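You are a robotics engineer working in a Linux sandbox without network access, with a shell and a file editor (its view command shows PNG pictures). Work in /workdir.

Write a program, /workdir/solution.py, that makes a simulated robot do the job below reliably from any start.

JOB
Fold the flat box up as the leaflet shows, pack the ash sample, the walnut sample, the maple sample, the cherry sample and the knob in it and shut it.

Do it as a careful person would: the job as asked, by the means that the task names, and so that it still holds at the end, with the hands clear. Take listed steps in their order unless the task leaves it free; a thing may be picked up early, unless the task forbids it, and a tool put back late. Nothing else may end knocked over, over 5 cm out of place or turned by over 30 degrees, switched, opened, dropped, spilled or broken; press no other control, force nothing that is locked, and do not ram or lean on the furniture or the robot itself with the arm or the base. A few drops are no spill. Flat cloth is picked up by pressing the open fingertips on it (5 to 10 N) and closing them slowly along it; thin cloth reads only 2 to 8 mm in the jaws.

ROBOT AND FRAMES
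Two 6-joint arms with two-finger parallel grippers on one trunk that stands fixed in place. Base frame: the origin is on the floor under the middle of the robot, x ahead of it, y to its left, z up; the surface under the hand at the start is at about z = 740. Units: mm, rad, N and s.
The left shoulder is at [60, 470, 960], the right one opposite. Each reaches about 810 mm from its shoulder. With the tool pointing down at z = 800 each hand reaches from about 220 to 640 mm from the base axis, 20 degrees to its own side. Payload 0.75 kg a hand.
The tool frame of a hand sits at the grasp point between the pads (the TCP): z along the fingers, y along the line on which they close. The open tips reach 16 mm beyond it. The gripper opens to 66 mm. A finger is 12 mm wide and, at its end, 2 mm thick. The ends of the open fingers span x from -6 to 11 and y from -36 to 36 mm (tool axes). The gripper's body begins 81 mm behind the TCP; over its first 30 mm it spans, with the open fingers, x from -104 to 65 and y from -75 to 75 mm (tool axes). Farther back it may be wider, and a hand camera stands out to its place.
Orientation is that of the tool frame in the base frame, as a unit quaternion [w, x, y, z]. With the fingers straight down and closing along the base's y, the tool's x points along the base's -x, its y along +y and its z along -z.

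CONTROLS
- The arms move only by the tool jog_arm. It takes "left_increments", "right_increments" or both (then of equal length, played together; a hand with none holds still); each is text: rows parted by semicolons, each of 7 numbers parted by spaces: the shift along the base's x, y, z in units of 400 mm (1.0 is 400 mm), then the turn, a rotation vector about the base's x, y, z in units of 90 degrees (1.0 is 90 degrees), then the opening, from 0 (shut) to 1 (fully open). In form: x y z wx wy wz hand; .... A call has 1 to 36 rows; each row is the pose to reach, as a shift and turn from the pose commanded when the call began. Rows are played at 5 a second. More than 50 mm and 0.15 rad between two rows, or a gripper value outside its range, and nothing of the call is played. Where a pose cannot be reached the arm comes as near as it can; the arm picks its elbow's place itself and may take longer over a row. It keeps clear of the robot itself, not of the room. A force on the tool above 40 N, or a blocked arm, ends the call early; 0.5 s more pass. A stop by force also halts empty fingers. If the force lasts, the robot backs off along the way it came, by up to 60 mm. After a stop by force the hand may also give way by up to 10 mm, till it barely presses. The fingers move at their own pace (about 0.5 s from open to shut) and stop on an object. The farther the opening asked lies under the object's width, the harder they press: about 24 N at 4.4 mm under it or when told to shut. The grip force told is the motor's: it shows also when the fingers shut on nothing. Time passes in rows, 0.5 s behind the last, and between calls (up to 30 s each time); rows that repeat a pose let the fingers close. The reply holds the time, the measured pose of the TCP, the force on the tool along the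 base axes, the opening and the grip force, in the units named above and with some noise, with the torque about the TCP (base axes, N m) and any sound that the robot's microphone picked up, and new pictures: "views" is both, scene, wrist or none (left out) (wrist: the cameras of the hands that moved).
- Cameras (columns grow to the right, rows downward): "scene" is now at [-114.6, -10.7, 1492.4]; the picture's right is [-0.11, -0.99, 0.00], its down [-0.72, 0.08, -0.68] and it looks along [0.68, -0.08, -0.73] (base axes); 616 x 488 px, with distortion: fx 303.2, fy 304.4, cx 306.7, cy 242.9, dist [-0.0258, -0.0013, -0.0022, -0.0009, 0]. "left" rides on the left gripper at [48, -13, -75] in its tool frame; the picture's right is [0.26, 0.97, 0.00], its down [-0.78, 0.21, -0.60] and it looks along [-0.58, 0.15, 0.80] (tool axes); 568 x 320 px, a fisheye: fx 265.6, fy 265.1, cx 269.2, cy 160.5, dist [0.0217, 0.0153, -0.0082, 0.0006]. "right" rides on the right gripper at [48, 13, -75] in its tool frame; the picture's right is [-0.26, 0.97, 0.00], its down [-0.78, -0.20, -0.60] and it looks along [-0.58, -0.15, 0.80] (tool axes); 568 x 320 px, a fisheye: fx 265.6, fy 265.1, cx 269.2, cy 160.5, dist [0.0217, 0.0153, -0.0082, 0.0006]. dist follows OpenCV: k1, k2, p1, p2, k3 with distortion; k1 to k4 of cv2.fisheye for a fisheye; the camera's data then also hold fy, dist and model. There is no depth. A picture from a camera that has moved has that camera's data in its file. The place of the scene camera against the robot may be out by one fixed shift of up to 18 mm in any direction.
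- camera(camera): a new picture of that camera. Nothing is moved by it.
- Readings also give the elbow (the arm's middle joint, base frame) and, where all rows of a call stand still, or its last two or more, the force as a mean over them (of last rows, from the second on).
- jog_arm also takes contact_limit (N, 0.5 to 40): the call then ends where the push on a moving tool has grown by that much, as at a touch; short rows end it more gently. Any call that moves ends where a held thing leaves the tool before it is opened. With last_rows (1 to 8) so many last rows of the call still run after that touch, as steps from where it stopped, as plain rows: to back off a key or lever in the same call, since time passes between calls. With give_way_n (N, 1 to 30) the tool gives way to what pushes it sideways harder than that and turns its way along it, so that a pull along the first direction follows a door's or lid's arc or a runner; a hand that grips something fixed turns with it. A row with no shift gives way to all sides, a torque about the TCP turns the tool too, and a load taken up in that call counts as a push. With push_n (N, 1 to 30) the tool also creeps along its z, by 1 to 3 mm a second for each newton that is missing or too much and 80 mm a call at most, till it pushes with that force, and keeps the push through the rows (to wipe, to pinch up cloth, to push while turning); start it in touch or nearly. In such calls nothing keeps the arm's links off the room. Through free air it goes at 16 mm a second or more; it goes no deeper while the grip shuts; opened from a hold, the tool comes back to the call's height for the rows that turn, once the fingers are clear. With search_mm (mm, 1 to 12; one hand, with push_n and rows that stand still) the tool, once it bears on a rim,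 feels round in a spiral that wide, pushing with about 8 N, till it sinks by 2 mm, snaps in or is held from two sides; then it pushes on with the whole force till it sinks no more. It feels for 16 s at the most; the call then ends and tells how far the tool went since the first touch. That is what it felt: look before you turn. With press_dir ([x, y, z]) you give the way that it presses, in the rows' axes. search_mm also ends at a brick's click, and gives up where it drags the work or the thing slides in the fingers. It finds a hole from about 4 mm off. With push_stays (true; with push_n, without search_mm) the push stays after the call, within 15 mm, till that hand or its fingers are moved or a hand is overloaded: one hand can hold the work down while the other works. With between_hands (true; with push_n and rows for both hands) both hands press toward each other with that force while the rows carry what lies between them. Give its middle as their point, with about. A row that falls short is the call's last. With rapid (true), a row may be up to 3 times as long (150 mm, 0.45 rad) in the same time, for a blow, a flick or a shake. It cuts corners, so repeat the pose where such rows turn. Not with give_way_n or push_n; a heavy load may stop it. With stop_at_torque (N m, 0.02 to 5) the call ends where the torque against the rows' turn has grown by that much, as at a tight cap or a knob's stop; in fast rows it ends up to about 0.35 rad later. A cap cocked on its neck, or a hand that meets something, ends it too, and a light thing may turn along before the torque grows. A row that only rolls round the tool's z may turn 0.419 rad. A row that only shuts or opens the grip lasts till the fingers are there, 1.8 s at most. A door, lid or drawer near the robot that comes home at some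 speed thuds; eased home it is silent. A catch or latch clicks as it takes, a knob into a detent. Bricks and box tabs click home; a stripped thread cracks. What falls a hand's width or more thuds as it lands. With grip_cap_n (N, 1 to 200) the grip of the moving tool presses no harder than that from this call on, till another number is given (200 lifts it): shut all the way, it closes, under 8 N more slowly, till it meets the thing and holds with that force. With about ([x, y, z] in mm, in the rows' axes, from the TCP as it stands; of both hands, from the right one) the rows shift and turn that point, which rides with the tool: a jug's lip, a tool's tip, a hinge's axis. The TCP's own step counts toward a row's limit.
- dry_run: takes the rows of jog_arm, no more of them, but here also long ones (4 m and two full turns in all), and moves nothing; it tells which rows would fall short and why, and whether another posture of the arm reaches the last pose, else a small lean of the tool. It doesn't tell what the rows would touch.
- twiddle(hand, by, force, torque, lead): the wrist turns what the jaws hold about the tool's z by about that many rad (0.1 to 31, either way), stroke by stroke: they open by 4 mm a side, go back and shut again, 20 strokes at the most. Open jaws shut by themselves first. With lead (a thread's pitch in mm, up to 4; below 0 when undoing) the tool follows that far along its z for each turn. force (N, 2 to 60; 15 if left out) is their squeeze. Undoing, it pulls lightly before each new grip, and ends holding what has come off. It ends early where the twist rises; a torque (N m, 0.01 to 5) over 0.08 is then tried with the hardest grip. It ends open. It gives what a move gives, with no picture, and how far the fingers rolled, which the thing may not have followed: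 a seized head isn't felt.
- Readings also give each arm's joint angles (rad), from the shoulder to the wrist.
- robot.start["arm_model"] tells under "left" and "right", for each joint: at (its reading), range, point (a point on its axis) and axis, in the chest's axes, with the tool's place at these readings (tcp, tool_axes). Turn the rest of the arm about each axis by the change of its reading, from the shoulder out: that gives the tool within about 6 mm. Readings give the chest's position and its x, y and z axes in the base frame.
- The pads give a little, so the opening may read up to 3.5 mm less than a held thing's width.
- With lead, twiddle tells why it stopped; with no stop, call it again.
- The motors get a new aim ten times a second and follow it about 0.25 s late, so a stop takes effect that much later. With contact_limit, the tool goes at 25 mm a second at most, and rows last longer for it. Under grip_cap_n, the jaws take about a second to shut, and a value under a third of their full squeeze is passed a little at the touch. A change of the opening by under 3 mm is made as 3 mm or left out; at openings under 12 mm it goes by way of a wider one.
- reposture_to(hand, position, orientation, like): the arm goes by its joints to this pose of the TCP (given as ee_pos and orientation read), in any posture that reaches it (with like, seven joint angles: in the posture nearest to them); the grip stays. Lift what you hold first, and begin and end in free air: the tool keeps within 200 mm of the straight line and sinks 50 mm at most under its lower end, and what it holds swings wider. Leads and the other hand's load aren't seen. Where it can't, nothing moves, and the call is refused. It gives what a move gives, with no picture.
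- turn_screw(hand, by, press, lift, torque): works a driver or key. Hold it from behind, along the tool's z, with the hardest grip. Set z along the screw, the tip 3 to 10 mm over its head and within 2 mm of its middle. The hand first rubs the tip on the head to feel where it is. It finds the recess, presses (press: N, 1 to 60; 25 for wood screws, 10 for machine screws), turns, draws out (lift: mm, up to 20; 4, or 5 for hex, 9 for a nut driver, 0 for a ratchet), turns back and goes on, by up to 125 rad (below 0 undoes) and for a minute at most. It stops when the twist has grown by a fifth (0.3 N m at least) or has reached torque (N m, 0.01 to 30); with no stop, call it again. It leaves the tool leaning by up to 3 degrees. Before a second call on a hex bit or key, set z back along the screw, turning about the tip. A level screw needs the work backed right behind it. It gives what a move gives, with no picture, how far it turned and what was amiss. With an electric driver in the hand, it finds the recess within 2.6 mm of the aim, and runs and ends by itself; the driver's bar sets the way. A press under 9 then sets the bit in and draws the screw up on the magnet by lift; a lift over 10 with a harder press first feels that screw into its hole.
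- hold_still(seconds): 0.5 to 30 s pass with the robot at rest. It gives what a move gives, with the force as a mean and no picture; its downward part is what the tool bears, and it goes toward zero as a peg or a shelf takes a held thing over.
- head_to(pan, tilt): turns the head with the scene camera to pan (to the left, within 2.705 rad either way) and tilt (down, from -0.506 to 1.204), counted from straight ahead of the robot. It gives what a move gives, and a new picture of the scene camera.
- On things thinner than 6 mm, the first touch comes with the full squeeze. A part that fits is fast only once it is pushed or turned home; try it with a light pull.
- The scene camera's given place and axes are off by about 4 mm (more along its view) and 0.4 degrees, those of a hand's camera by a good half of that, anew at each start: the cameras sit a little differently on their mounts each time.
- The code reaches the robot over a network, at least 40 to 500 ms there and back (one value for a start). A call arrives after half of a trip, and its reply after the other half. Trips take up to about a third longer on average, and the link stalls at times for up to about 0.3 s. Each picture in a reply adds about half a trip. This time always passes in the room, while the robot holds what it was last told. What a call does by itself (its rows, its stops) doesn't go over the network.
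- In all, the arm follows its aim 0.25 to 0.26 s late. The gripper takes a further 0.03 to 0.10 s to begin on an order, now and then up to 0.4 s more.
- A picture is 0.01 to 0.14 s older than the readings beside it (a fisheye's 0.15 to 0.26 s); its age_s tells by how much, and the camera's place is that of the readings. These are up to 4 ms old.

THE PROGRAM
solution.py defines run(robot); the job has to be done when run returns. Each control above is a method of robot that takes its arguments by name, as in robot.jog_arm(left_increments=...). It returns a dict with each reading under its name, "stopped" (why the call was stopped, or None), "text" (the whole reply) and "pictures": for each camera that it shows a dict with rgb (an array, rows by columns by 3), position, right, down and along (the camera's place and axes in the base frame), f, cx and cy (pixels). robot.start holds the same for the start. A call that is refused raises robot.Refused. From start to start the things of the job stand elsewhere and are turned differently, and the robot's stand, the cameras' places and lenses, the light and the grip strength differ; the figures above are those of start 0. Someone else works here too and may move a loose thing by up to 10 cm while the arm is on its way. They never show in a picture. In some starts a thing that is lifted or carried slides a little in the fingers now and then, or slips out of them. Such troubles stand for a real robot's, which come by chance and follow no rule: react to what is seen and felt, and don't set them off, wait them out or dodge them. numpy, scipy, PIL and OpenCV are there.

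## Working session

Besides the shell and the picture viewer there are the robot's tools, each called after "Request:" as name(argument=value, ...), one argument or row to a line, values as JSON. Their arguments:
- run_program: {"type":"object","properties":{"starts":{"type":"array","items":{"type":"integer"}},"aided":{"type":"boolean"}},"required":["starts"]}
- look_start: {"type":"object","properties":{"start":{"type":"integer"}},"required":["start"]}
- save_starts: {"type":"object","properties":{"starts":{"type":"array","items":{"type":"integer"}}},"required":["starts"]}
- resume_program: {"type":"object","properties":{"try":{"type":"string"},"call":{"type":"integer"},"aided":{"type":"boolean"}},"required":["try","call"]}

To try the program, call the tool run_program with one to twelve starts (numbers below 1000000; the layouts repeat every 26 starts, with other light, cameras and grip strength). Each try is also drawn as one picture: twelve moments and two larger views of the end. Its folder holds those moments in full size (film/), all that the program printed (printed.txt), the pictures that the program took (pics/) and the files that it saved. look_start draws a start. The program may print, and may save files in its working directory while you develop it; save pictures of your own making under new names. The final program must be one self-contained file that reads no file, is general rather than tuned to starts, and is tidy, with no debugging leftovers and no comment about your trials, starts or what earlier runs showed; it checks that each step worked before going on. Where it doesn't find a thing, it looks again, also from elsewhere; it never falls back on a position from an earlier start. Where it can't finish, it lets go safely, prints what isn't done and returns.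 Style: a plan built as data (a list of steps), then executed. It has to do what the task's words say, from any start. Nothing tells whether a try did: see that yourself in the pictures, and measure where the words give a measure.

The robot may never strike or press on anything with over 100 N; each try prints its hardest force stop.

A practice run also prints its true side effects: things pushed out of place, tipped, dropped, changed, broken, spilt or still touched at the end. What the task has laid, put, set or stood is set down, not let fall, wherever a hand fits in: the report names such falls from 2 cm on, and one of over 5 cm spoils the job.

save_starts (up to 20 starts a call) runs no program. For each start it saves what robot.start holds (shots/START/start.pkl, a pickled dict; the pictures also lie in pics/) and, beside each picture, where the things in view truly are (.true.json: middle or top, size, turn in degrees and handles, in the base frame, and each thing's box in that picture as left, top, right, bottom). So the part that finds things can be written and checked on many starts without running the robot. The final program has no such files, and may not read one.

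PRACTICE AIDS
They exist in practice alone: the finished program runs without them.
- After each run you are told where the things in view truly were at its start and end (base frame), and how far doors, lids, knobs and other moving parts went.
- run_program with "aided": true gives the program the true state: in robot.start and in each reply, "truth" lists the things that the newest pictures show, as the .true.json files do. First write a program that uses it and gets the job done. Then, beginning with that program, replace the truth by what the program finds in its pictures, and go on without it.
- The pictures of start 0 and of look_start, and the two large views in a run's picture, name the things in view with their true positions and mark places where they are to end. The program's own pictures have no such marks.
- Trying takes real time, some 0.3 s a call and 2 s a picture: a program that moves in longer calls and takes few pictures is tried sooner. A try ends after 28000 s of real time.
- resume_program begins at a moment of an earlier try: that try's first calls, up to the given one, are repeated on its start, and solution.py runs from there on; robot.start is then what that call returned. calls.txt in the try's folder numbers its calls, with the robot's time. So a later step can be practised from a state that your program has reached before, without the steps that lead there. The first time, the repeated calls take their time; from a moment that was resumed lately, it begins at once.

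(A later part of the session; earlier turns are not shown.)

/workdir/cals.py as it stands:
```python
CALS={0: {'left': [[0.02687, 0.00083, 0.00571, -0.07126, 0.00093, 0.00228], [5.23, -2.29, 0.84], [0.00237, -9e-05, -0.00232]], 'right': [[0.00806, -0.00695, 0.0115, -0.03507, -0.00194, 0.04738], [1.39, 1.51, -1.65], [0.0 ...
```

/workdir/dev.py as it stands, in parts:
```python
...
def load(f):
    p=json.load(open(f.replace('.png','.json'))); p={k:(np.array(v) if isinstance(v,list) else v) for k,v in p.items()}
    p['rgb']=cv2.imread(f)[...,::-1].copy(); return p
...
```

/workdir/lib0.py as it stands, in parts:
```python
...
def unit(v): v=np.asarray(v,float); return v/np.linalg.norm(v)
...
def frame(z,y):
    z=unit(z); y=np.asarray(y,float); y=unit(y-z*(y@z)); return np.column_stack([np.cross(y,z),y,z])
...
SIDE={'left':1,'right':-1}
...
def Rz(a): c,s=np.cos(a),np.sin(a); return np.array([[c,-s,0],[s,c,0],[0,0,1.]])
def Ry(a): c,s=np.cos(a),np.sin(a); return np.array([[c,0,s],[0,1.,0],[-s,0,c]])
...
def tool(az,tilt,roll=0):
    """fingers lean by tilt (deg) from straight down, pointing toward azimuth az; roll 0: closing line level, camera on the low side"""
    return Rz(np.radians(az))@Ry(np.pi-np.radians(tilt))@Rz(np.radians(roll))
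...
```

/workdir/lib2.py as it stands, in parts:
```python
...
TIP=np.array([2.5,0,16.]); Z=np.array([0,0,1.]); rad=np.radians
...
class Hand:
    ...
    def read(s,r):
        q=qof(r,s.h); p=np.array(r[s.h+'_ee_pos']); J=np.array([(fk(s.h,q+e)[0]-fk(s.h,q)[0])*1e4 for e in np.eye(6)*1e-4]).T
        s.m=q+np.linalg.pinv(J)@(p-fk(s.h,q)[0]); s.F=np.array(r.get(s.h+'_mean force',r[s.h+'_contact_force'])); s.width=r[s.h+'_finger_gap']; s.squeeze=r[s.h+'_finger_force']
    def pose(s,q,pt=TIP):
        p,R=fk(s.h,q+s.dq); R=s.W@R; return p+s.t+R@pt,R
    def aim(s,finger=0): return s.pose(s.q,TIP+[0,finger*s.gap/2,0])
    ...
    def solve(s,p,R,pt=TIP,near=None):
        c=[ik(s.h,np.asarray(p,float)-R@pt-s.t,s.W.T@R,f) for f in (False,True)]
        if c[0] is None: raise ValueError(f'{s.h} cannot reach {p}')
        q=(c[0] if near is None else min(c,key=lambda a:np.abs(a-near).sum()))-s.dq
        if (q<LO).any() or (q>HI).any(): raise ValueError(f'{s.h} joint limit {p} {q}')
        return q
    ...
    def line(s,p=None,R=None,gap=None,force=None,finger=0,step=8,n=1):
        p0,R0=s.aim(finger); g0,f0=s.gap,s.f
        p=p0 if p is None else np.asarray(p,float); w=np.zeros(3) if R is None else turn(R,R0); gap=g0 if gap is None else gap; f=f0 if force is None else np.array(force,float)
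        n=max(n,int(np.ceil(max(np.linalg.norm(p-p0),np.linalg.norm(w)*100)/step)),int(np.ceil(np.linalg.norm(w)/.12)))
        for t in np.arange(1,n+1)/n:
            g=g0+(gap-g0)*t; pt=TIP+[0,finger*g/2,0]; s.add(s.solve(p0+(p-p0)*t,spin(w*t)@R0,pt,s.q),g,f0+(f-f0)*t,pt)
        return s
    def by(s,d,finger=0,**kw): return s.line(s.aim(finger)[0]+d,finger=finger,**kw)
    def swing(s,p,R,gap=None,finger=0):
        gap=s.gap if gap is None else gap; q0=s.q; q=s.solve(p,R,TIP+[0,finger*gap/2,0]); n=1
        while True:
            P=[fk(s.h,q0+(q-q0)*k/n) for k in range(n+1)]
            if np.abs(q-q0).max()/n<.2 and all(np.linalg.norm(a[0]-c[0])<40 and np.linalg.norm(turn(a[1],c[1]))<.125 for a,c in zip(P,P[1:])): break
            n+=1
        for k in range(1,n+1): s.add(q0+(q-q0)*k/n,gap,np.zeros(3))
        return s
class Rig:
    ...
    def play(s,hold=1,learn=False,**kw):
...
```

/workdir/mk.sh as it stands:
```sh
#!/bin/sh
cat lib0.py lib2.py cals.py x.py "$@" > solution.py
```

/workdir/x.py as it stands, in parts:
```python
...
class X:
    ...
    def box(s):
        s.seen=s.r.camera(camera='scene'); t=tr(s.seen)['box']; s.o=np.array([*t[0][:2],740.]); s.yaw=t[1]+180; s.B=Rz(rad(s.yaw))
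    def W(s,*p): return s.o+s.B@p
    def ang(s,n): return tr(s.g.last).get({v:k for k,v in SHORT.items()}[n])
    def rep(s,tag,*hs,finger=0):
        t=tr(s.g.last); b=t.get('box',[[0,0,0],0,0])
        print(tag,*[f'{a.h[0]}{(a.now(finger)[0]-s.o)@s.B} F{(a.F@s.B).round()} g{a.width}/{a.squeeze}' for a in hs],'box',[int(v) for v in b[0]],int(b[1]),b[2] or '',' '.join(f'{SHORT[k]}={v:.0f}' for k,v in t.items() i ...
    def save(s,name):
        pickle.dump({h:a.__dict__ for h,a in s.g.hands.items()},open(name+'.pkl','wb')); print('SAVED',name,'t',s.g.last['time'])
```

Request:
run_program(
  starts=[21],
  aided=true,
)

```text
start 21: the program ran to its end; ended at 58 s after 23 calls; force stops 0; side effects: sample box lid is still touched; picture: runs/013_start21/film.png
truly, at the start (base frame, mm): flat box middle [431.0, -215.0, 741.0], turned -179.0 degrees; ash sample middle [331.0, 35.0, 749.0], turned -56.0 degrees; flat box inside top [432.0, -216.0, 743.0], turned -179.0 degrees; walnut sample middle [426.0, 51.0, 749.0], turned -94.0 degrees; maple sample middle [598.0, 55.0, 749.0], turned -74.0 degrees; cherry sample middle [415.0, 126.0, 749.0], turned -91.0 degrees; knob middle [515.0, 127.0, 754.0], turned -86.0 degrees; flat box right front ear middle [313.0, -98.0, 741.0], turned to -0.0 degrees (shut 90.0, open 0.0); flat box front wall middle [430.0, -97.0, 741.0], turned to -0.0 degrees (shut 90.0, open 0.0); flat box wall top middle [430.0, -68.0, 741.0], turned to -0.0 degrees (shut 90.0, open 0.0); flat box right side middle [314.0, -216.0, 741.0], turned to 0.0 degrees (shut 90.0, open 0.0); flat box inner wall middle [429.0, -40.0, 741.0], turned to -0.0 degrees (shut 90.0, open 0.0); flat box left front ear middle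 [547.0, -96.0, 741.0], turned to -0.0 degrees (shut 90.0, open 0.0); flat box right back ear middle [316.0, -333.0, 741.0], turned to 0.0 degrees (shut 90.0, open 0.0); flat box left side middle [549.0, -213.0, 741.0], turned to 0.0 degrees (shut 90.0, open 0.0); flat box back wall middle [433.0, -332.0, 741.0], turned to -0.0 degrees (shut 90.0, open 0.0)
truly, at the end (base frame, mm): flat box middle [430.0, -207.0, 742.0], turned -179.0 degrees; ash sample middle [331.0, 35.0, 749.0], turned -56.0 degrees; flat box inside top [430.0, -209.0, 743.0], turned -179.0 degrees; walnut sample middle [426.0, 51.0, 749.0], turned -94.0 degrees; maple sample middle [598.0, 55.0, 749.0], turned -74.0 degrees; cherry sample middle [415.0, 126.0, 749.0], turned -91.0 degrees; knob middle [515.0, 127.0, 754.0], turned -86.0 degrees; flat box lid flap middle [436.0, -544.0, 742.0], turned to 0.1 degrees (shut 90.0, open 0.0); flat box lid middle [434.0, -436.0, 741.0], turned to 0.0 degrees (shut 90.0, open 0.0); flat box left lid wing middle [541.0, -438.0, 742.0], turned to 0.1 degrees (shut 90.0, open 0.0); flat box right lid wing middle [327.0, -441.0, 742.0], turned to 0.1 degrees (shut 90.0, open 0.0); flat box back wall middle [432.0, -324.0, 742.0], turned to -0.0 degrees (shut 90.0, open 0.0); flat box left back ear middle [549.0, -322.0, 742.0], turned to 0.0 degrees (shut 90.0, open 0.0); flat box right back ear middle [315.0, -326.0, 742.0], turned to 0.0 degrees (shut 90.0, open 0.0); flat box left side middle [547.0, -205.0, 742.0], turned to 0.0 degrees (shut 90.0, open 0.0); flat box right side middle [313.0, -209.0, 742.0], turned to 0.0 degrees (shut 90.0, open 0.0)
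truly, parts that move: flat box right front ear turns from 90 (shut) to 0 (open) degrees: -0 at the start, -0 to -0 on the way, -0 at the end; flat box front wall turns from 90 (shut) to 0 (open) degrees: -0 at the start, -0 to 0.2 on the way, 0.2 at the end; flat box wall top turns from 90 (shut) to 0 (open) degrees: -0 at the start, -0 to -0 on the way, -0 at the end; flat box right side turns from 90 (shut) to 0 (open) degrees: 0 at the start, 0 to 0 on the way, 0 at the end; flat box inner wall turns from 90 (shut) to 0 (open) degrees: -0 at the start, -0 to -0 on the way, -0 at the end; flat box left front ear turns from 90 (shut) to 0 (open) degrees: -0 at the start, -0 to -0 on the way, 0 at the end; flat box right back ear turns from 90 (shut) to 0 (open) degrees: 0 at the start, 0 to 0 on the way, 0 at the end; flat box left side turns from 90 (shut) to 0 (open) degrees: 0 at the start, 0 to 9.1 on the way, 0 at the end
down r[ 80.6 -21.6   3.7] F[ 1.  1. 16.] g66.0/0.1 box [431, -215, 741] -179  
pinch r[ 81.8 -21.7   3.7] F[5. 2. 7.] g60.8/5.9 box [431, -215, 741] -179  
lift10 r[ 80.8 -21.9   3.6] F[5. 3. 8.] g60.4/4.4 box [430, -215, 741] -180  Fs=9
lift25 r[ 80.9 -21.7   3.9] F[ 5. -0.  7.] g54.4/0.0 box [430, -215, 741] -180  
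lift45 r[ 80.3 -21.4   4.5] F[6. 1. 6.] g54.0/0.1 box [429, -215, 741] -180  
lift60 r[ 79.5 -21.    4.8] F[-0. -0. 14.] g49.6/0.1 box [429, -215, 741] -180  
back r[ 79.2 -21.1   3.7] F[-6. -4. 15.] g66.0/0.0 box [429, -215, 741] -180  
down r[  -4.7 -296.8    3.3] F[-6.  1. 19.] g66.0/0.0 box [428, -216, 742] -180  
pinch r[  -4.4 -297.1    3.2] F[-5. -3. 16.] g64.6/5.3 box [428, -216, 742] -180  
lift10 r[   0.5 -295.2    3.8] F[ 1. -2.  2.] g56.4/0.2 box [430, -210, 742] -179  
lift25 r[   0.5 -292.6    4. ] F[ 0. -1.  5.] g56.4/0.1 box [430, -208, 742] -179  
lift45 r[   0.7 -292.9    4.4] F[-3. -3. 13.] g51.4/0.0 box [430, -209, 742] -179  
lift60 r[   1.2 -292.6    4.7] F[-2. -3. 16.] g50.6/0.0 box [430, -209, 742] -179  
back r[   0.6 -291.     3.5] F[-5.  2. 12.] g66.0/0.5 box [430, -207, 742] -179
```

```bash
cd /workdir && cat >> x.py <<'E'
def drag(x,a,p,d,dyaw=0,R=None):
    g=x.g; R=tool(0,0) if R is None else R
    a.swing(p+Z*80,R,66); g.play(learn=True); a.line(p+Z*10,step=20); g.play(learn=True); a.line(p,force=[0,0,-10],step=2); g.play()
    a.line(p+d,Rz(rad(dyaw))@R,step=8); g.play(); x.rep('dragged',a); a.by(Z*100,force=[0,0,0],step=15); g.play()
def holddown(x,a,p,R,f=12,gap=0):
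    g=x.g; a.swing(p+Z*80,R,gap); g.play(learn=True); a.line(p+Z*10,step=20); g.play(learn=True); a.line(p+Z,step=2); a.line(force=[0,0,-f],n=4); g.play()
E
cat > e7.py <<'E'
def run(robot):
    x=X(robot,21); g=x.g; r=g.right; l=g.left
    drag(x,r,x.W(0,-40,3),[-20,150,0]); r.swing((380,-400,900),tool(0,0)); g.play(); x.box()
    holddown(x,l,x.W(10,20,3),tool(-60,35,0),15); x.rep('held',l)
    n=-x.B[:,0]; H=x.W(-91.5,0,1.5); L=51; F=-1
    def arc(a,r_): return H+r_*(n*np.cos(rad(a))+Z*np.sin(rad(a)))
    R=tool(x.yaw,15,90); print(R[:,1]); rep=lambda t:x.rep(t,r,finger=F)
    r.swing(arc(0,L+4)+Z*80,R,66,F); g.play(learn=True)
    for f in (3,6,10):
        r.line(arc(0,L+4)+Z*10,finger=F,step=20); g.play(learn=True); r.line(arc(0,L+4)+Z*4,finger=F,step=3); g.play(learn=True)
        r.line(arc(0,L+4)-Z*1.5,finger=F,step=2,force=[0,0,-3]); g.play(); rep('table')
        r.line(arc(0,L)-Z*1.5,finger=F,step=2,force=-n*f-3*Z); r.line(finger=F,force=-n*f,n=2); g.play(2); rep(f'edge{f}')
        for a in (5,12,20,30):
            r.line(arc(a,L)-Z*1.5,finger=F,step=2,force=-f*unit(arc(a,L)-H)); g.play(2); rep(f'lift{a}')
        r.line(arc(25,L+10),finger=F,force=[0,0,0],step=3); g.play(views='wrist'); rep('free')
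        if x.ang('Ns')>4: break
    else: return
    def push(top):
        a0=x.ang('Ns'); A=np.linspace(a0,top,max(2,int((top-a0)/6)))
        rr=lambda a:np.interp(a,[0,40,70,180],[L-3,L-5,40,40]); off=lambda a:np.interp(a,[0,40,70,180],[10,8,3,3])
        r.line(arc(a0-off(a0)-8,rr(a0)+8),tool(x.yaw,np.clip(a0-60,15,50),90),finger=F,step=5)
        for a in A: r.line(arc(a-off(a),rr(a)),tool(x.yaw,np.clip(a-60,15,50),90),finger=F,step=5)
        g.play(2); rep(f'push{top}')
        return A,rr
    def free(A,rr):
        for a in np.linspace(A[-1],A[-1]*.45-10,8): r.line(arc(a,rr(a)+5),tool(x.yaw,np.clip(a-60,15,50),90),finger=F,step=5)
        g.play(2); rep('  free')
    free(*push(50)); free(*push(90)); free(*push(90)); p=push(90)
    g.last=robot.hold_still(seconds=30); rep('held30'); free(*p)
    x.save('s1')
E
./mk.sh e7.py
```

```text
(no output)
```

Request:
run_program(
  starts=[21],
  aided=true,
)

```text
start 21: the program ran to its end; ended at 82 s after 41 calls; force stops 1, the hardest at 50 N; side effects: none; picture: runs/014_start21/film.png
truly, at the start (base frame, mm): flat box middle [431.0, -215.0, 741.0], turned -179.0 degrees; ash sample middle [331.0, 35.0, 749.0], turned -56.0 degrees; flat box inside top [432.0, -216.0, 743.0], turned -179.0 degrees; walnut sample middle [426.0, 51.0, 749.0], turned -94.0 degrees; maple sample middle [598.0, 55.0, 749.0], turned -74.0 degrees; cherry sample middle [415.0, 126.0, 749.0], turned -91.0 degrees; knob middle [515.0, 127.0, 754.0], turned -86.0 degrees; flat box right front ear middle [313.0, -98.0, 741.0], turned to -0.0 degrees (shut 90.0, open 0.0); flat box front wall middle [430.0, -97.0, 741.0], turned to -0.0 degrees (shut 90.0, open 0.0); flat box wall top middle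 [430.0, -68.0, 741.0], turned to -0.0 degrees (shut 90.0, open 0.0); flat box right side middle [314.0, -216.0, 741.0], turned to 0.0 degrees (shut 90.0, open 0.0); flat box inner wall middle [429.0, -40.0, 741.0], turned to -0.0 degrees (shut 90.0, open 0.0); flat box left front ear middle [547.0, -96.0, 741.0], turned to -0.0 degrees (shut 90.0, open 0.0); flat box right back ear middle [316.0, -333.0, 741.0], turned to 0.0 degrees (shut 90.0, open 0.0); flat box left side middle [549.0, -213.0, 741.0], turned to 0.0 degrees (shut 90.0, open 0.0); flat box back wall middle [433.0, -332.0, 741.0], turned to -0.0 degrees (shut 90.0, open 0.0)
truly, at the end (base frame, mm): flat box middle [455.0, -105.0, 742.0], turned -179.0 degrees; ash sample middle [309.0, 86.0, 749.0], turned -33.0 degrees; flat box inside top [455.0, -107.0, 743.0], turned -179.0 degrees; walnut sample middle [427.0, 122.0, 749.0], turned -92.0 degrees; maple sample middle [613.0, 63.0, 749.0], turned -61.0 degrees; cherry sample middle [417.0, 170.0, 749.0], turned -92.0 degrees; knob middle [515.0, 127.0, 754.0], turned -86.0 degrees; flat box right side middle [338.0, -107.0, 742.0], turned to -0.0 degrees (shut 90.0, open 0.0); flat box front wall middle [453.0, 12.0, 742.0], turned to -0.0 degrees (shut 90.0, open 0.0); flat box wall top middle [453.0, 41.0, 742.0], turned to 0.2 degrees (shut 90.0, open 0.0); flat box right back ear middle [341.0, -224.0, 742.0], turned to 0.0 degrees (shut 90.0, open 0.0); flat box right front ear middle [336.0, 10.0, 742.0], turned to 0.4 degrees (shut 90.0, open 0.0); flat box left side middle [573.0, -103.0, 742.0], turned to 0.0 degrees (shut 90.0, open 0.0); flat box back wall middle [458.0, -222.0, 742.0], turned to -0.0 degrees (shut 90.0, open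 0.0); flat box inner wall middle [452.0, 69.0, 742.0], turned to 0.1 degrees (shut 90.0, open 0.0); flat box left front ear middle [570.0, 14.0, 742.0], turned to 0.3 degrees (shut 90.0, open 0.0)
truly, parts that move: flat box right front ear turns from 90 (shut) to 0 (open) degrees: -0 at the start, -0 to 0.5 on the way, 0.4 at the end; flat box front wall turns from 90 (shut) to 0 (open) degrees: -0 at the start, -0 to 0.1 on the way, -0 at the end; flat box wall top turns from 90 (shut) to 0 (open) degrees: -0 at the start, -0 to 0.2 on the way, 0.2 at the end; flat box right side turns from 90 (shut) to 0 (open) degrees: 0 at the start, 0 to 0.2 on the way, -0 at the end; flat box inner wall turns from 90 (shut) to 0 (open) degrees: -0 at the start, -0 to 0.1 on the way, 0.1 at the end; flat box left front ear turns from 90 (shut) to 0 (open) degrees: -0 at the start, -0 to 0.3 on the way, 0.3 at the end; flat box right back ear turns from 90 (shut) to 0 (open) degrees: 0 at the start, 0 to 0 on the way, 0 at the end; flat box left side turns from 90 (shut) to 0 (open) degrees: 0 at the start, 0 to 0 on the way, 0 at the end
dragged r[-3.3 95.5  3.2] F[-1. -9. 15.] g65.0/0.1 box [434, -108, 741] -179  
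held l[ 9.6 17.8  7. ] F[-1.  1. 18.] g0.0/24.1 box [433, -108, 741] -179  
[1.  0.  0.3]
STOPPED stopped in row 2 (right hand): the force on the tool passed its limit at 50 N (the readings are from after the stop) (hand on the other arm); the commanded pose is now the measured one
table r[-142.4    0.8    0.1] F[-3. -2. 17.] g65.6/0.1 box [443, -103, 742] -179  
edge3 r[-142.6    1.4   -0. ] F[-13.  -6.  14.] g66.0/0.0 box [443, -103, 742] -179  
lift5 r[-137.2   -0.4   -0. ] F[-3.  0. -3.] g65.6/0.1 box [443, -103, 742] -179  
lift12 r[-135.9   -2.9    2.9] F[-3. -0. -4.] g65.6/0.1 box [443, -103, 742] -179  
lift20 r[-127.5   -3.8   11.9] F[-0. -0. -3.] g66.0/0.1 box [443, -103, 742] -179  
lift30 r[-125.3   -3.1   18.8] F[-1. -0. -2.] g66.0/0.0 box [443, -103, 742] -179  
free r[-143.4    0.1   21.3] F[ 2.  3. -3.] g66.0/0.1 box [443, -103, 742] -179  
table r[-146.9   -1.5   -0.1] F[0. 0. 9.] g65.8/0.1 box [444, -103, 742] -179  
edge6 r[-123.9   -6.     2.1] F[-2. -3.  1.] g66.0/0.0 box [451, -104, 742] -179  
lift5 r[-120.9   -4.1    8.2] F[ 1.  3. -2.] g66.0/0.0 box [451, -104, 742] -179  
lift12 r[-121.8   -4.2   13.1] F[ 1.  1. -2.] g66.0/0.0 box [451, -104, 742] -179  
lift20 r[-120.8   -5.    18.7] F[ 1.  2. -3.] g66.0/0.1 box [451, -104, 742] -179  
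lift30 r[-120.4   -7.8   24. ] F[-0. -0. -2.] g66.0/0.0 box [451, -104, 742] -179  
free r[-146.     0.    26.8] F[ 3.  3. -2.] g66.0/0.0 box [451, -104, 742] -179  
table r[-147.5   -1.5    0. ] F[-1. -3.  6.] g66.0/0.1 box [451, -104, 742] -179  
edge10 r[-108.5  -11.3    5.9] F[-2. -3.  1.] g66.0/0.1 box [455, -105, 742] -179  
lift5 r[-106.6  -10.5   10. ] F[ 1.  1. -2.] g66.0/0.0 box [455, -105, 742] -179  
lift12 r[-107.8  -10.4   14.8] F[ 0.  1. -2.] g66.0/0.2 box [455, -105, 742] -179  
lift20 r[-107.5  -10.5   20.1] F[ 1.  1. -3.] g66.0/0.1 box [455, -105, 742] -179  
lift30 r[-108.   -13.3   25.1] F[-0.  0. -3.] g66.0/0.1 box [455, -105, 742] -179  
free r[-144.4    1.3   28. ] F[ 3.  4. -2.] g66.0/0.0 box [455, -105, 742] -179
```

```bash
cd /workdir && cat > e7.py <<'E'
def run(robot):
    x=X(robot,21); g=x.g; r=g.right
    def pinch(hinge,n,L,name,sign,cap=14):
        H=x.W(*hinge,1.5); n=x.B@[*n,0]
        def at(a,beta,gap,up=0,**kw):
            b=rad(beta); c=n*np.cos(b)+Z*np.sin(b)
            return dict(p=H-a*n+Z*(1.5+2*max(np.sin(b),0)+up),R=frame(n*np.sin(b)-Z*np.cos(b),sign*c),gap=gap,finger=-sign,**kw)
        rep=lambda t:x.rep(t,r,finger=-sign)
        a=62-L
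        r.swing(**at(a,-2.6,66,80)); g.play(learn=True); r.line(**at(a,-2.6,66,10),step=20); g.play(learn=True); r.line(**at(a,-2.6,66,4),step=3); g.play(learn=True)
        r.line(**at(a,-2.6,66),step=2); r.line(force=[0,0,-18],n=3); g.play(2); rep('down')
        r.line(gap=56,n=2); g.play(4,grip_cap_n=cap,views='wrist'); rep('pinch')
        for th in (10,25,45,60):
            E=np.array([a+L*np.cos(rad(th)),L*np.sin(rad(th))-2.5]); r.line(**at(a,np.degrees(np.arctan2(E[1],E[0])),np.linalg.norm(E)-5),step=4); g.play(); rep(f'lift{th}')
        r.line(gap=66,finger=-sign,n=3); r.line(**at(a,0,66),step=8); g.play(views='wrist'); rep('back')
        th0=x.ang(name)
        if th0>10:
            s=L*np.sin(rad(th0))-1.5
            for th in (th0+10,th0+25,75,90):
                E=np.array([a+L*np.cos(rad(th)),L*np.sin(rad(th))-1.5]); gap=np.sqrt(E@E-s*s)
                r.line(**at(a,min(np.degrees(np.arctan2(E[1],E[0])-np.arctan2(s,gap)),42),gap),step=3); g.play(); rep(f'fold{th}')
            for T in (0,0,30):
                if T: g.last=robot.hold_still(seconds=T); rep('held')
                p,R=r.aim(-sign); gp=r.gap
                r.line(**at(a,0,66),step=5); g.play(2); rep('free')
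                r.line(p,R,gp,finger=-sign,step=4); g.play(2); rep('again')
            r.line(**at(a,42,a*.74+4),n=10); g.play(views='wrist'); rep('close')
            r.line(**at(a,10,66),step=4); g.play(); rep('open')
        r.line(**at(a,10,66,80),force=[0,0,0]); g.play(); rep('up'); x.box()
    pinch((91.5,-20),(1,0),51,'Fs',-1)
    pinch((0,-316),(0,-1),42,'flap',-1)
E
./mk.sh e7.py
```

```text
(no output)
```

Request:
run_program(
  starts=[21],
  aided=true,
)

```text
start 21: the program ran to its end; ended at 142 s after 40 calls; force stops 0; side effects: none; picture: runs/015_start21/film.png
truly, at the start (base frame, mm): flat box middle [431.0, -215.0, 741.0], turned -179.0 degrees; ash sample middle [331.0, 35.0, 749.0], turned -56.0 degrees; flat box inside top [432.0, -216.0, 743.0], turned -179.0 degrees; walnut sample middle [426.0, 51.0, 749.0], turned -94.0 degrees; maple sample middle [598.0, 55.0, 749.0], turned -74.0 degrees; cherry sample middle [415.0, 126.0, 749.0], turned -91.0 degrees; knob middle [515.0, 127.0, 754.0], turned -86.0 degrees; flat box right front ear middle [313.0, -98.0, 741.0], turned to -0.0 degrees (shut 90.0, open 0.0); flat box front wall middle [430.0, -97.0, 741.0], turned to -0.0 degrees (shut 90.0, open 0.0); flat box wall top middle [430.0, -68.0, 741.0], turned to -0.0 degrees (shut 90.0, open 0.0); flat box right side middle [314.0, -216.0, 741.0], turned to 0.0 degrees (shut 90.0, open 0.0); flat box inner wall middle [429.0, -40.0, 741.0], turned to -0.0 degrees (shut 90.0, open 0.0); flat box left front ear middle [547.0, -96.0, 741.0], turned to -0.0 degrees (shut 90.0, open 0.0); flat box right back ear middle [316.0, -333.0, 741.0], turned to 0.0 degrees (shut 90.0, open 0.0); flat box left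 side middle [549.0, -213.0, 741.0], turned to 0.0 degrees (shut 90.0, open 0.0); flat box back wall middle [433.0, -332.0, 741.0], turned to -0.0 degrees (shut 90.0, open 0.0)
truly, at the end (base frame, mm): flat box middle [432.0, -189.0, 742.0], turned 178.0 degrees; ash sample middle [331.0, 35.0, 749.0], turned -56.0 degrees; flat box inside top [432.0, -190.0, 743.0], turned 178.0 degrees; walnut sample middle [426.0, 51.0, 749.0], turned -94.0 degrees; maple sample middle [598.0, 55.0, 749.0], turned -74.0 degrees; cherry sample middle [415.0, 126.0, 749.0], turned -91.0 degrees; knob middle [515.0, 127.0, 754.0], turned -86.0 degrees; flat box lid flap middle [422.0, -524.0, 749.0], turned to 22.1 degrees (shut 90.0, open 0.0); flat box lid middle [425.0, -418.0, 741.0], turned to 0.0 degrees (shut 90.0, open 0.0); flat box left lid wing middle [532.0, -424.0, 742.0], turned to 0.1 degrees (shut 90.0, open 0.0); flat box right lid wing middle [318.0, -418.0, 742.0], turned to 0.1 degrees (shut 90.0, open 0.0); flat box back wall middle [428.0, -306.0, 742.0], turned to -0.0 degrees (shut 90.0, open 0.0); flat box left back ear middle [545.0, -309.0, 742.0], turned to 0.0 degrees (shut 90.0, open 0.0); flat box right back ear middle [311.0, -302.0, 742.0], turned to 0.0 degrees (shut 90.0, open 0.0); flat box left side middle [549.0, -192.0, 742.0], turned to 0.0 degrees (shut 90.0, open 0.0); flat box right side middle [315.0, -185.0, 742.0], turned to 0.0 degrees (shut 90.0, open 0.0)
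truly, parts that move: flat box right front ear turns from 90 (shut) to 0 (open) degrees: -0 at the start, -0 to -0 on the way, -0 at the end; flat box front wall turns from 90 (shut) to 0 (open) degrees: -0 at the start, -0 to 0.1 on the way, 0.1 at the end; flat box wall top turns from 90 (shut) to 0 (open) degrees: -0 at the start, -0 to -0 on the way, -0 at the end; flat box right side turns from 90 (shut) to 0 (open) degrees: 0 at the start, 0 to 0 on the way, 0 at the end; flat box inner wall turns from 90 (shut) to 0 (open) degrees: -0 at the start, -0 to -0 on the way, -0 at the end; flat box left front ear turns from 90 (shut) to 0 (open) degrees: -0 at the start, -0 to -0 on the way, 0 at the end; flat box right back ear turns from 90 (shut) to 0 (open) degrees: 0 at the start, 0 to 0 on the way, 0 at the end; flat box left side turns from 90 (shut) to 0 (open) degrees: 0 at the start, 0 to 0 on the way, 0 at the end
0. 25.] g62.4/14.9 box [432, -214, 741] -179  
lift10 r[ 81.5 -21.1   3.7] F[ 5.  3. 12.] g56.8/0.0 box [429, -214, 741] -180  
lift25 r[ 81.2 -21.    4. ] F[ 7.  1. 11.] g56.2/0.0 box [429, -214, 741] -180  
lift45 r[ 80.  -20.9   4.5] F[ 7.  2. 11.] g51.6/0.1 box [428, -215, 741] -180  
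lift60 r[ 79.6 -20.5   4.9] F[ 2.  0. 19.] g51.0/0.1 box [428, -215, 741] -180  
back r[ 78.5 -20.7   3.8] F[-8. -5. 23.] g66.0/0.0 box [426, -215, 741] -180  
up r[ 80.5 -20.   81.6] F[ 5.  2. -1.] g66.0/0.1 box [424, -216, 741] -180  
down r[  -1.6 -297.5    3.2] F[ 1. -2. 19.] g66.0/0.0 box [424, -216, 742] -180  
pinch r[  -1.9 -298.2    3.3] F[ 1. -1. 20.] g62.8/13.9 box [424, -217, 742] -180  
lift10 r[  -1.9 -300.5    3.5] F[ 1. -4. 12.] g60.0/9.1 box [424, -216, 742] -180  flap=11
lift25 r[  -1.7 -299.2    3.9] F[ 2. -5. 17.] g57.6/6.3 box [429, -214, 742] 179  flap=24
lift45 r[  -0.7 -300.2    4.3] F[ 1. -7. 22.] g54.2/7.1 box [429, -214, 742] 179  flap=42
STOPPED stopped in row 6 (right hand): the held thing left the tool; the commanded pose is now the measured one
lift60 r[  -3.2 -300.8    4.6] F[-1.  1.  8.] g47.4/0.0 box [432, -198, 742] 178  flap=23
back r[  -3.9 -296.5    3.2] F[-6. -1. 18.] g65.6/0.1 box [433, -194, 742] 178  flap=22
fold32.1 r[  -3.8 -297.1    3.3] F[-1. -3. 11.] g58.8/0.0 box [433, -195, 742] 178  flap=22
fold47.1 r[  -3.1 -296.8    3.6] F[-2. -4. 18.] g54.4/0.0 box [433, -195, 742] 178  flap=22
fold75 r[  -2.8 -296.6    4.1] F[-3. -7. 22.] g48.8/0.1 box [433, -195, 742] 178  flap=22
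fold90 r[  -2.6 -296.6    4.4] F[-2. -7. 20.] g42.8/0.1 box [433, -195, 742] 178  flap=22
free r[  -2.4 -292.7    3. ] F[-7.  1. 20.] g64.2/0.4 box [433, -191, 742] 178  flap=22
again r[  -1.5 -293.4    4.7] F[-1. -5. 19.] g40.2/0.1 box [433, -192, 742] 178  flap=22
free r[  -1.7 -292.     3.1] F[-5.  2. 18.] g64.8/0.0 box [433, -191, 742] 178  flap=22
again r[  -0.8 -293.     4.4] F[-0. -5. 19.] g40.8/0.1 box [433, -192, 742] 178  flap=22
held r[  -0.8 -293.     4.4] F[-0. -5. 19.] g40.8/0.1 box [433, -191, 742] 178  flap=22
free r[  -1.2 -291.4    3.2] F[-6.  2. 20.] g66.0/0.0 box [432, -190, 742] 178  flap=22
again r[  -0.4 -292.3    4.6] F[-1. -5. 22.] g41.8/0.1 box [433, -191, 742] 178  flap=22
close r[  -1.1 -293.1    4.5] F[-0. -6. 20.] g16.4/0.1 box [432, -192, 742] 178  flap=22
open r[  -1.6 -290.2    3.8] F[-3.  0.  2.] g65.8/0.0 box [432, -189, 742] 178  flap=22
up r[   4.2 -290.8   86.4] F[ 1. -0. -3.] g65.8/0.1 box [432, -189, 742] 178  flap=22
```

```bash
cd /workdir && ls runs/015_start21/pics | grep png; python3 - <<'E'
import cv2,numpy as np,glob
fs=sorted(glob.glob('runs/015_start21/pics/*_right.png'))[1:]
fs=[fs[0],fs[2]]+sorted(glob.glob('runs/013_start21/pics/*_right.png'))[1:2]
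ims=[]
for f in fs:
    im=cv2.imread(f)[::-1,::-1]; im=(255*np.clip(im/np.percentile(im,97),0,1)**0.6).astype(np.uint8)
    ims.append(cv2.resize(im[120:230,130:470],None,fx=3.5,fy=3.5,interpolation=cv2.INTER_CUBIC))
cv2.imwrite('/tmp/a.png',np.vstack(ims))
E
```

```text
000_left.png
000_right.png
000_scene.png
003_scene.png
009_right.png
016_right.png
019_scene.png
025_right.png
032_right.png
050_right.png
054_scene.png
```

View /tmp/a.png

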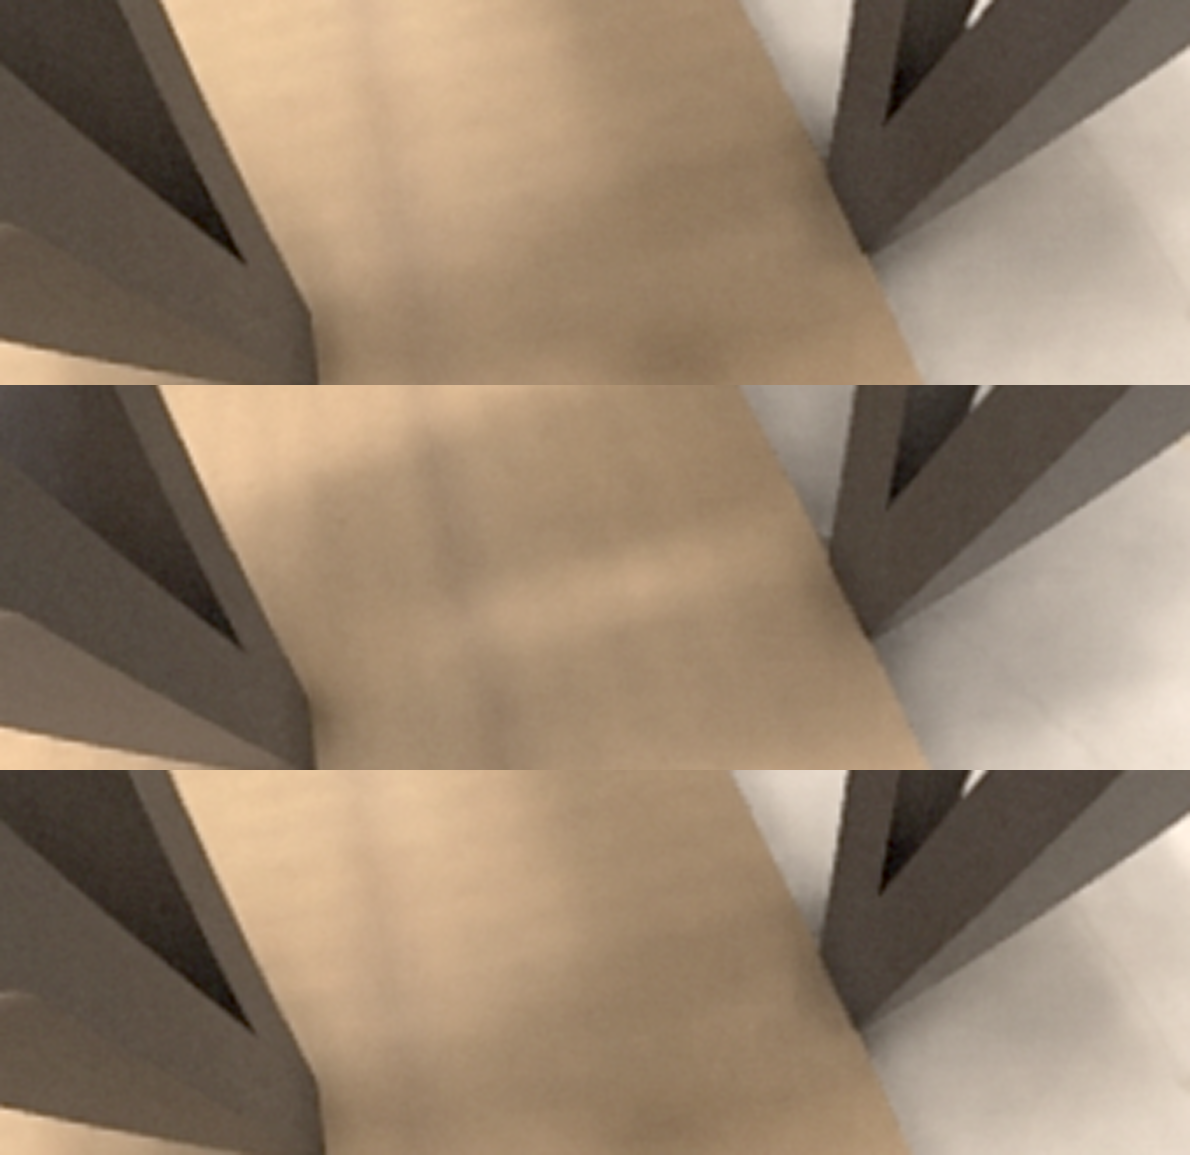

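```bash
cd /workdir && cat > clr.py <<'E'
from scipy.spatial import cKDTree
def _box(x,y,z,st=12):
    g=[np.linspace(a,b,max(2,int(np.ceil((b-a)/st))+1)) for a,b in (x,y,z)]; P=np.array(np.meshgrid(*g)).reshape(3,-1).T
    return P[np.any([(P[:,i]==g[i][0])|(P[:,i]==g[i][-1]) for i in range(3)],0)]
HULL=np.vstack([_box((-25,25),(-75,75),(-119,-72)),_box((25,65),(-30,30),(-105,-72)),_box((-104,-25),(-28,28),(-150,-100)),_box((-35,35),(-35,35),(-200,-119))])
def finger_pts(gap):
    out=[]
    for d in (0,4,9,16,24,34,46,60,74,88):
        for sx in np.linspace(-2.5-min(d,50)*.49,7.5+min(d,60)*.22,2 if d<15 else 3):
            for t in (0,2+min(d,50)*.49):
                out+=[(sx,s*(gap/2+t),16-d) for s in (1,-1)]
    return np.array(out)
def cloud(a,q,gap):
    p,R=a.pose(q,np.zeros(3)); w=p-199.8*R[:,2]; sh=np.array([60,470*SIDE[a.h],960.]); el=sh+Rz(-SIDE[a.h]*q[0])@Ry(q[1])@[59.5,0,300]
    return p+np.vstack([finger_pts(gap),HULL])@R.T,np.vstack([np.linspace(w,el,16),np.linspace(el,sh,10)])
def clearance(l,r,ql=None,qr=None,gl=None,gr=None):
    A,a=cloud(l,l.q if ql is None else ql,l.gap if gl is None else gl); B,b=cloud(r,r.q if qr is None else qr,r.gap if gr is None else gr)
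    TA,Ta=cKDTree(A),cKDTree(a)
    return min(TA.query(B)[0].min(),TA.query(b)[0].min()-40,Ta.query(B)[0].min()-40,Ta.query(b)[0].min()-80)
E
cat > mk.sh <<'E'
#!/bin/sh
cat lib0.py lib2.py clr.py cals.py x.py "$@" > solution.py
E
cat > off.py <<'E'
for f in ('lib0.py','lib2.py','clr.py','cals.py','x.py'): exec(open('/workdir/'+f).read())
st=pickle.load(open('/workdir/shots/21/start.pkl','rb')); ZERO=[[0]*6,[0]*3,[0]*3]
l=Hand('left',st,ZERO); r=Hand('right',st,ZERO)
def put(a,p,R,gap,finger=0): a.gap=gap; a.q=a.solve(p,R,TIP+[0,finger*gap/2,0]); return a.q
E
python3 - <<'E'
exec(open('/workdir/off.py').read())
np.set_printoptions(precision=2)
o=np.array([434,-108,740.])
put(l,o+[10,20,3],tool(-60,35,0),0); put(r,o+[-146,0,0],tool(0,15,90),66,-1); print('hit case',clearance(l,r),l.q,r.q)
for o in (np.array([434,-108,740.]),np.array([420,-50,740.])):
 for tr_,roll in ((15,90),(15,-90),(30,90)):
  put(r,o+[-146,0,0],tool(0,tr_,roll),66,-np.sign(roll)); out=[]
  for az in range(-150,-20,15):
    for t in (20,30,40,50):
        for ro in (0,90,180,-90):
            try: put(l,o+[0,10,3],tool(az,t,ro),0)
            except ValueError: continue
            if cloud(l,l.q,0)[0][:,2].min()<738 or l.q[2]<.5 or abs(l.q[4])<.2: continue
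            out.append((round(clearance(l,r)),az,t,ro,l.q))
  print(o,tr_,roll,r.q,*sorted(out,key=lambda a:-a[0])[:4],sep='\n   ')
E
```

```text
hit case 1.6889620510479488 [ 0.95  1.05  1.    0.12  0.49 -0.18] [ 1.05  0.57  1.84 -0.39  0.64  2.93]
[ 434. -108.  740.]
   15
   90
   [ 1.05  0.57  1.84 -0.39  0.64  2.93]
   (41, -90, 50, -90, array([ 0.82,  1.12,  1.01,  1.12,  0.62, -0.  ]))
   (36, -90, 50, 0, array([ 0.82,  1.11,  1.01,  1.12,  0.62, -1.57]))
   (31, -90, 40, 180, array([0.85, 1.13, 0.88, 0.72, 0.7 , 1.96]))
   (28, -90, 40, 0, array([ 0.86,  1.13,  0.86,  0.7 ,  0.71, -1.15]))
[ 434. -108.  740.]
   15
   -90
   [ 1.06  0.58  1.82 -0.38  0.65 -0.21]
   (30, -90, 50, 0, array([ 0.82,  1.11,  1.01,  1.12,  0.62, -1.57]))
   (30, -90, 50, -90, array([ 0.82,  1.12,  1.01,  1.12,  0.62, -0.  ]))
   (20, -90, 40, 180, array([0.85, 1.13, 0.88, 0.72, 0.7 , 1.96]))
   (19, -90, 40, -90, array([0.85, 1.14, 0.85, 0.7 , 0.72, 0.41]))
[ 434. -108.  740.]
   30
   90
   [ 1.18  0.56  1.94 -0.9   0.63 -2.79]
   (51, -90, 50, -90, array([ 0.82,  1.12,  1.01,  1.12,  0.62, -0.  ]))
   (47, -90, 50, 0, array([ 0.82,  1.11,  1.01,  1.12,  0.62, -1.57]))
   (40, -90, 40, -90, array([0.85, 1.14, 0.85, 0.7 , 0.72, 0.41]))
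   (38, -90, 40, 180, array([0.85, 1.13, 0.88, 0.72, 0.7 , 1.96]))
[420. -50. 740.]
   15
   90
   [ 1.14  0.68  1.62 -0.35  0.76  2.96]
   (64, -120, 50, 0, array([ 0.69,  1.22,  0.78,  0.96,  1.18, -1.81]))
   (55, -105, 50, 0, array([ 0.72,  1.05,  1.14,  1.13,  0.87, -1.85]))
   (53, -120, 50, 90, array([0.69, 1.21, 0.81, 0.96, 1.17, 2.89]))
   (49, -105, 50, -90, array([ 0.71,  1.06,  1.12,  1.12,  0.87, -0.28]))
[420. -50. 740.]
   15
   -90
   [ 1.15  0.69  1.6  -0.34  0.78 -0.19]
   (60, -120, 50, 0, array([ 0.69,  1.22,  0.78,  0.96,  1.18, -1.81]))
   (52, -120, 50, 90, array([0.69, 1.21, 0.81, 0.96, 1.17, 2.89]))
   (50, -105, 50, 0, array([ 0.72,  1.05,  1.14,  1.13,  0.87, -1.85]))
   (48, -120, 40, 0, array([ 0.74,  1.19,  0.75,  0.76,  1.15, -1.66]))
[420. -50. 740.]
   30
   90
   [ 1.26  0.66  1.72 -0.77  0.75 -2.88]
   (81, -120, 50, 0, array([ 0.69,  1.22,  0.78,  0.96,  1.18, -1.81]))
   (80, -120, 50, 90, array([0.69, 1.21, 0.81, 0.96, 1.17, 2.89]))
   (77, -120, 40, -90, array([ 0.74,  1.2 ,  0.73,  0.75,  1.17, -0.08]))
   (76, -120, 40, 180, array([0.73, 1.19, 0.76, 0.76, 1.15, 1.48]))
```

```bash
cd /workdir && python3 - <<'E'
s=open('x.py').read()
s=s.replace("a.line(p+d,Rz(rad(dyaw))@R,step=8); g.play(); x.rep('dragged',a); a.by(Z*100,force=[0,0,0],step=15); g.play()",
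"a.line(force=unit(d)*7-10*Z,n=2); a.line(p+d,Rz(rad(dyaw))@R,step=8); g.play(); x.rep('dragged',a); a.line(force=[0,0,-6],n=2); a.by(Z*100,force=[0,0,0],step=15); g.play()")
open('x.py','w').write(s)
E
cat > e7.py <<'E'
def run(robot):
    x=X(robot,21); g=x.g; r=g.right; l=g.left
    drag(x,r,x.W(0,-40,3),np.array([-15,175,0])); r.swing((380,-400,900),tool(0,0)); g.play(); x.box()
    holddown(x,l,x.W(0,10,3),tool(-105,45,0),18); x.rep('held',l); x.box()
    x.save('s1')
    n=-x.B[:,0]; H=x.W(-91.5,0,1.5); L=51; F=1
    def arc(a,r_): return H+r_*(n*np.cos(rad(a))+Z*np.sin(rad(a)))
    rep=lambda t:x.rep(t,r,finger=F)
    for tilt,f in ((20,4),(20,8),(5,4),(5,8)):
        R=tool(x.yaw,tilt,-90)
        r.swing(arc(0,L+4)+Z*40,R,66,F); print('clear',clearance(l,r)); g.play(learn=True)
        r.line(arc(0,L+4)+Z*10,finger=F,step=20); g.play(learn=True); r.line(arc(0,L+4)+Z*4,finger=F,step=3); g.play(learn=True)
        r.line(arc(0,L+4)-Z*1.5,finger=F,step=2,force=[0,0,-4]); g.play(); rep('table')
        r.line(arc(0,L)-Z*1.5,finger=F,step=2,force=-n*(f+3)-4*Z); g.play(2); rep(f'edge{f}'); r.line(finger=F,force=-n*f,n=2); g.play(2); rep('unload')
        for a in (4,8,14,22,32):
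            r.line(arc(a,L)-Z*1.5,finger=F,step=2,force=-f*unit(arc(a,L)-H)); g.play(2); rep(f'lift{a}')
            if a>10 and x.ang('Ns')<2: break
        r.line(arc(25,L+10),finger=F,force=[0,0,0],step=3); g.play(); rep('free'); x.box()
        if x.ang('Ns')>4: break
    x.save('s2')
E
./mk.sh e7.py
```

```text
(no output)
```

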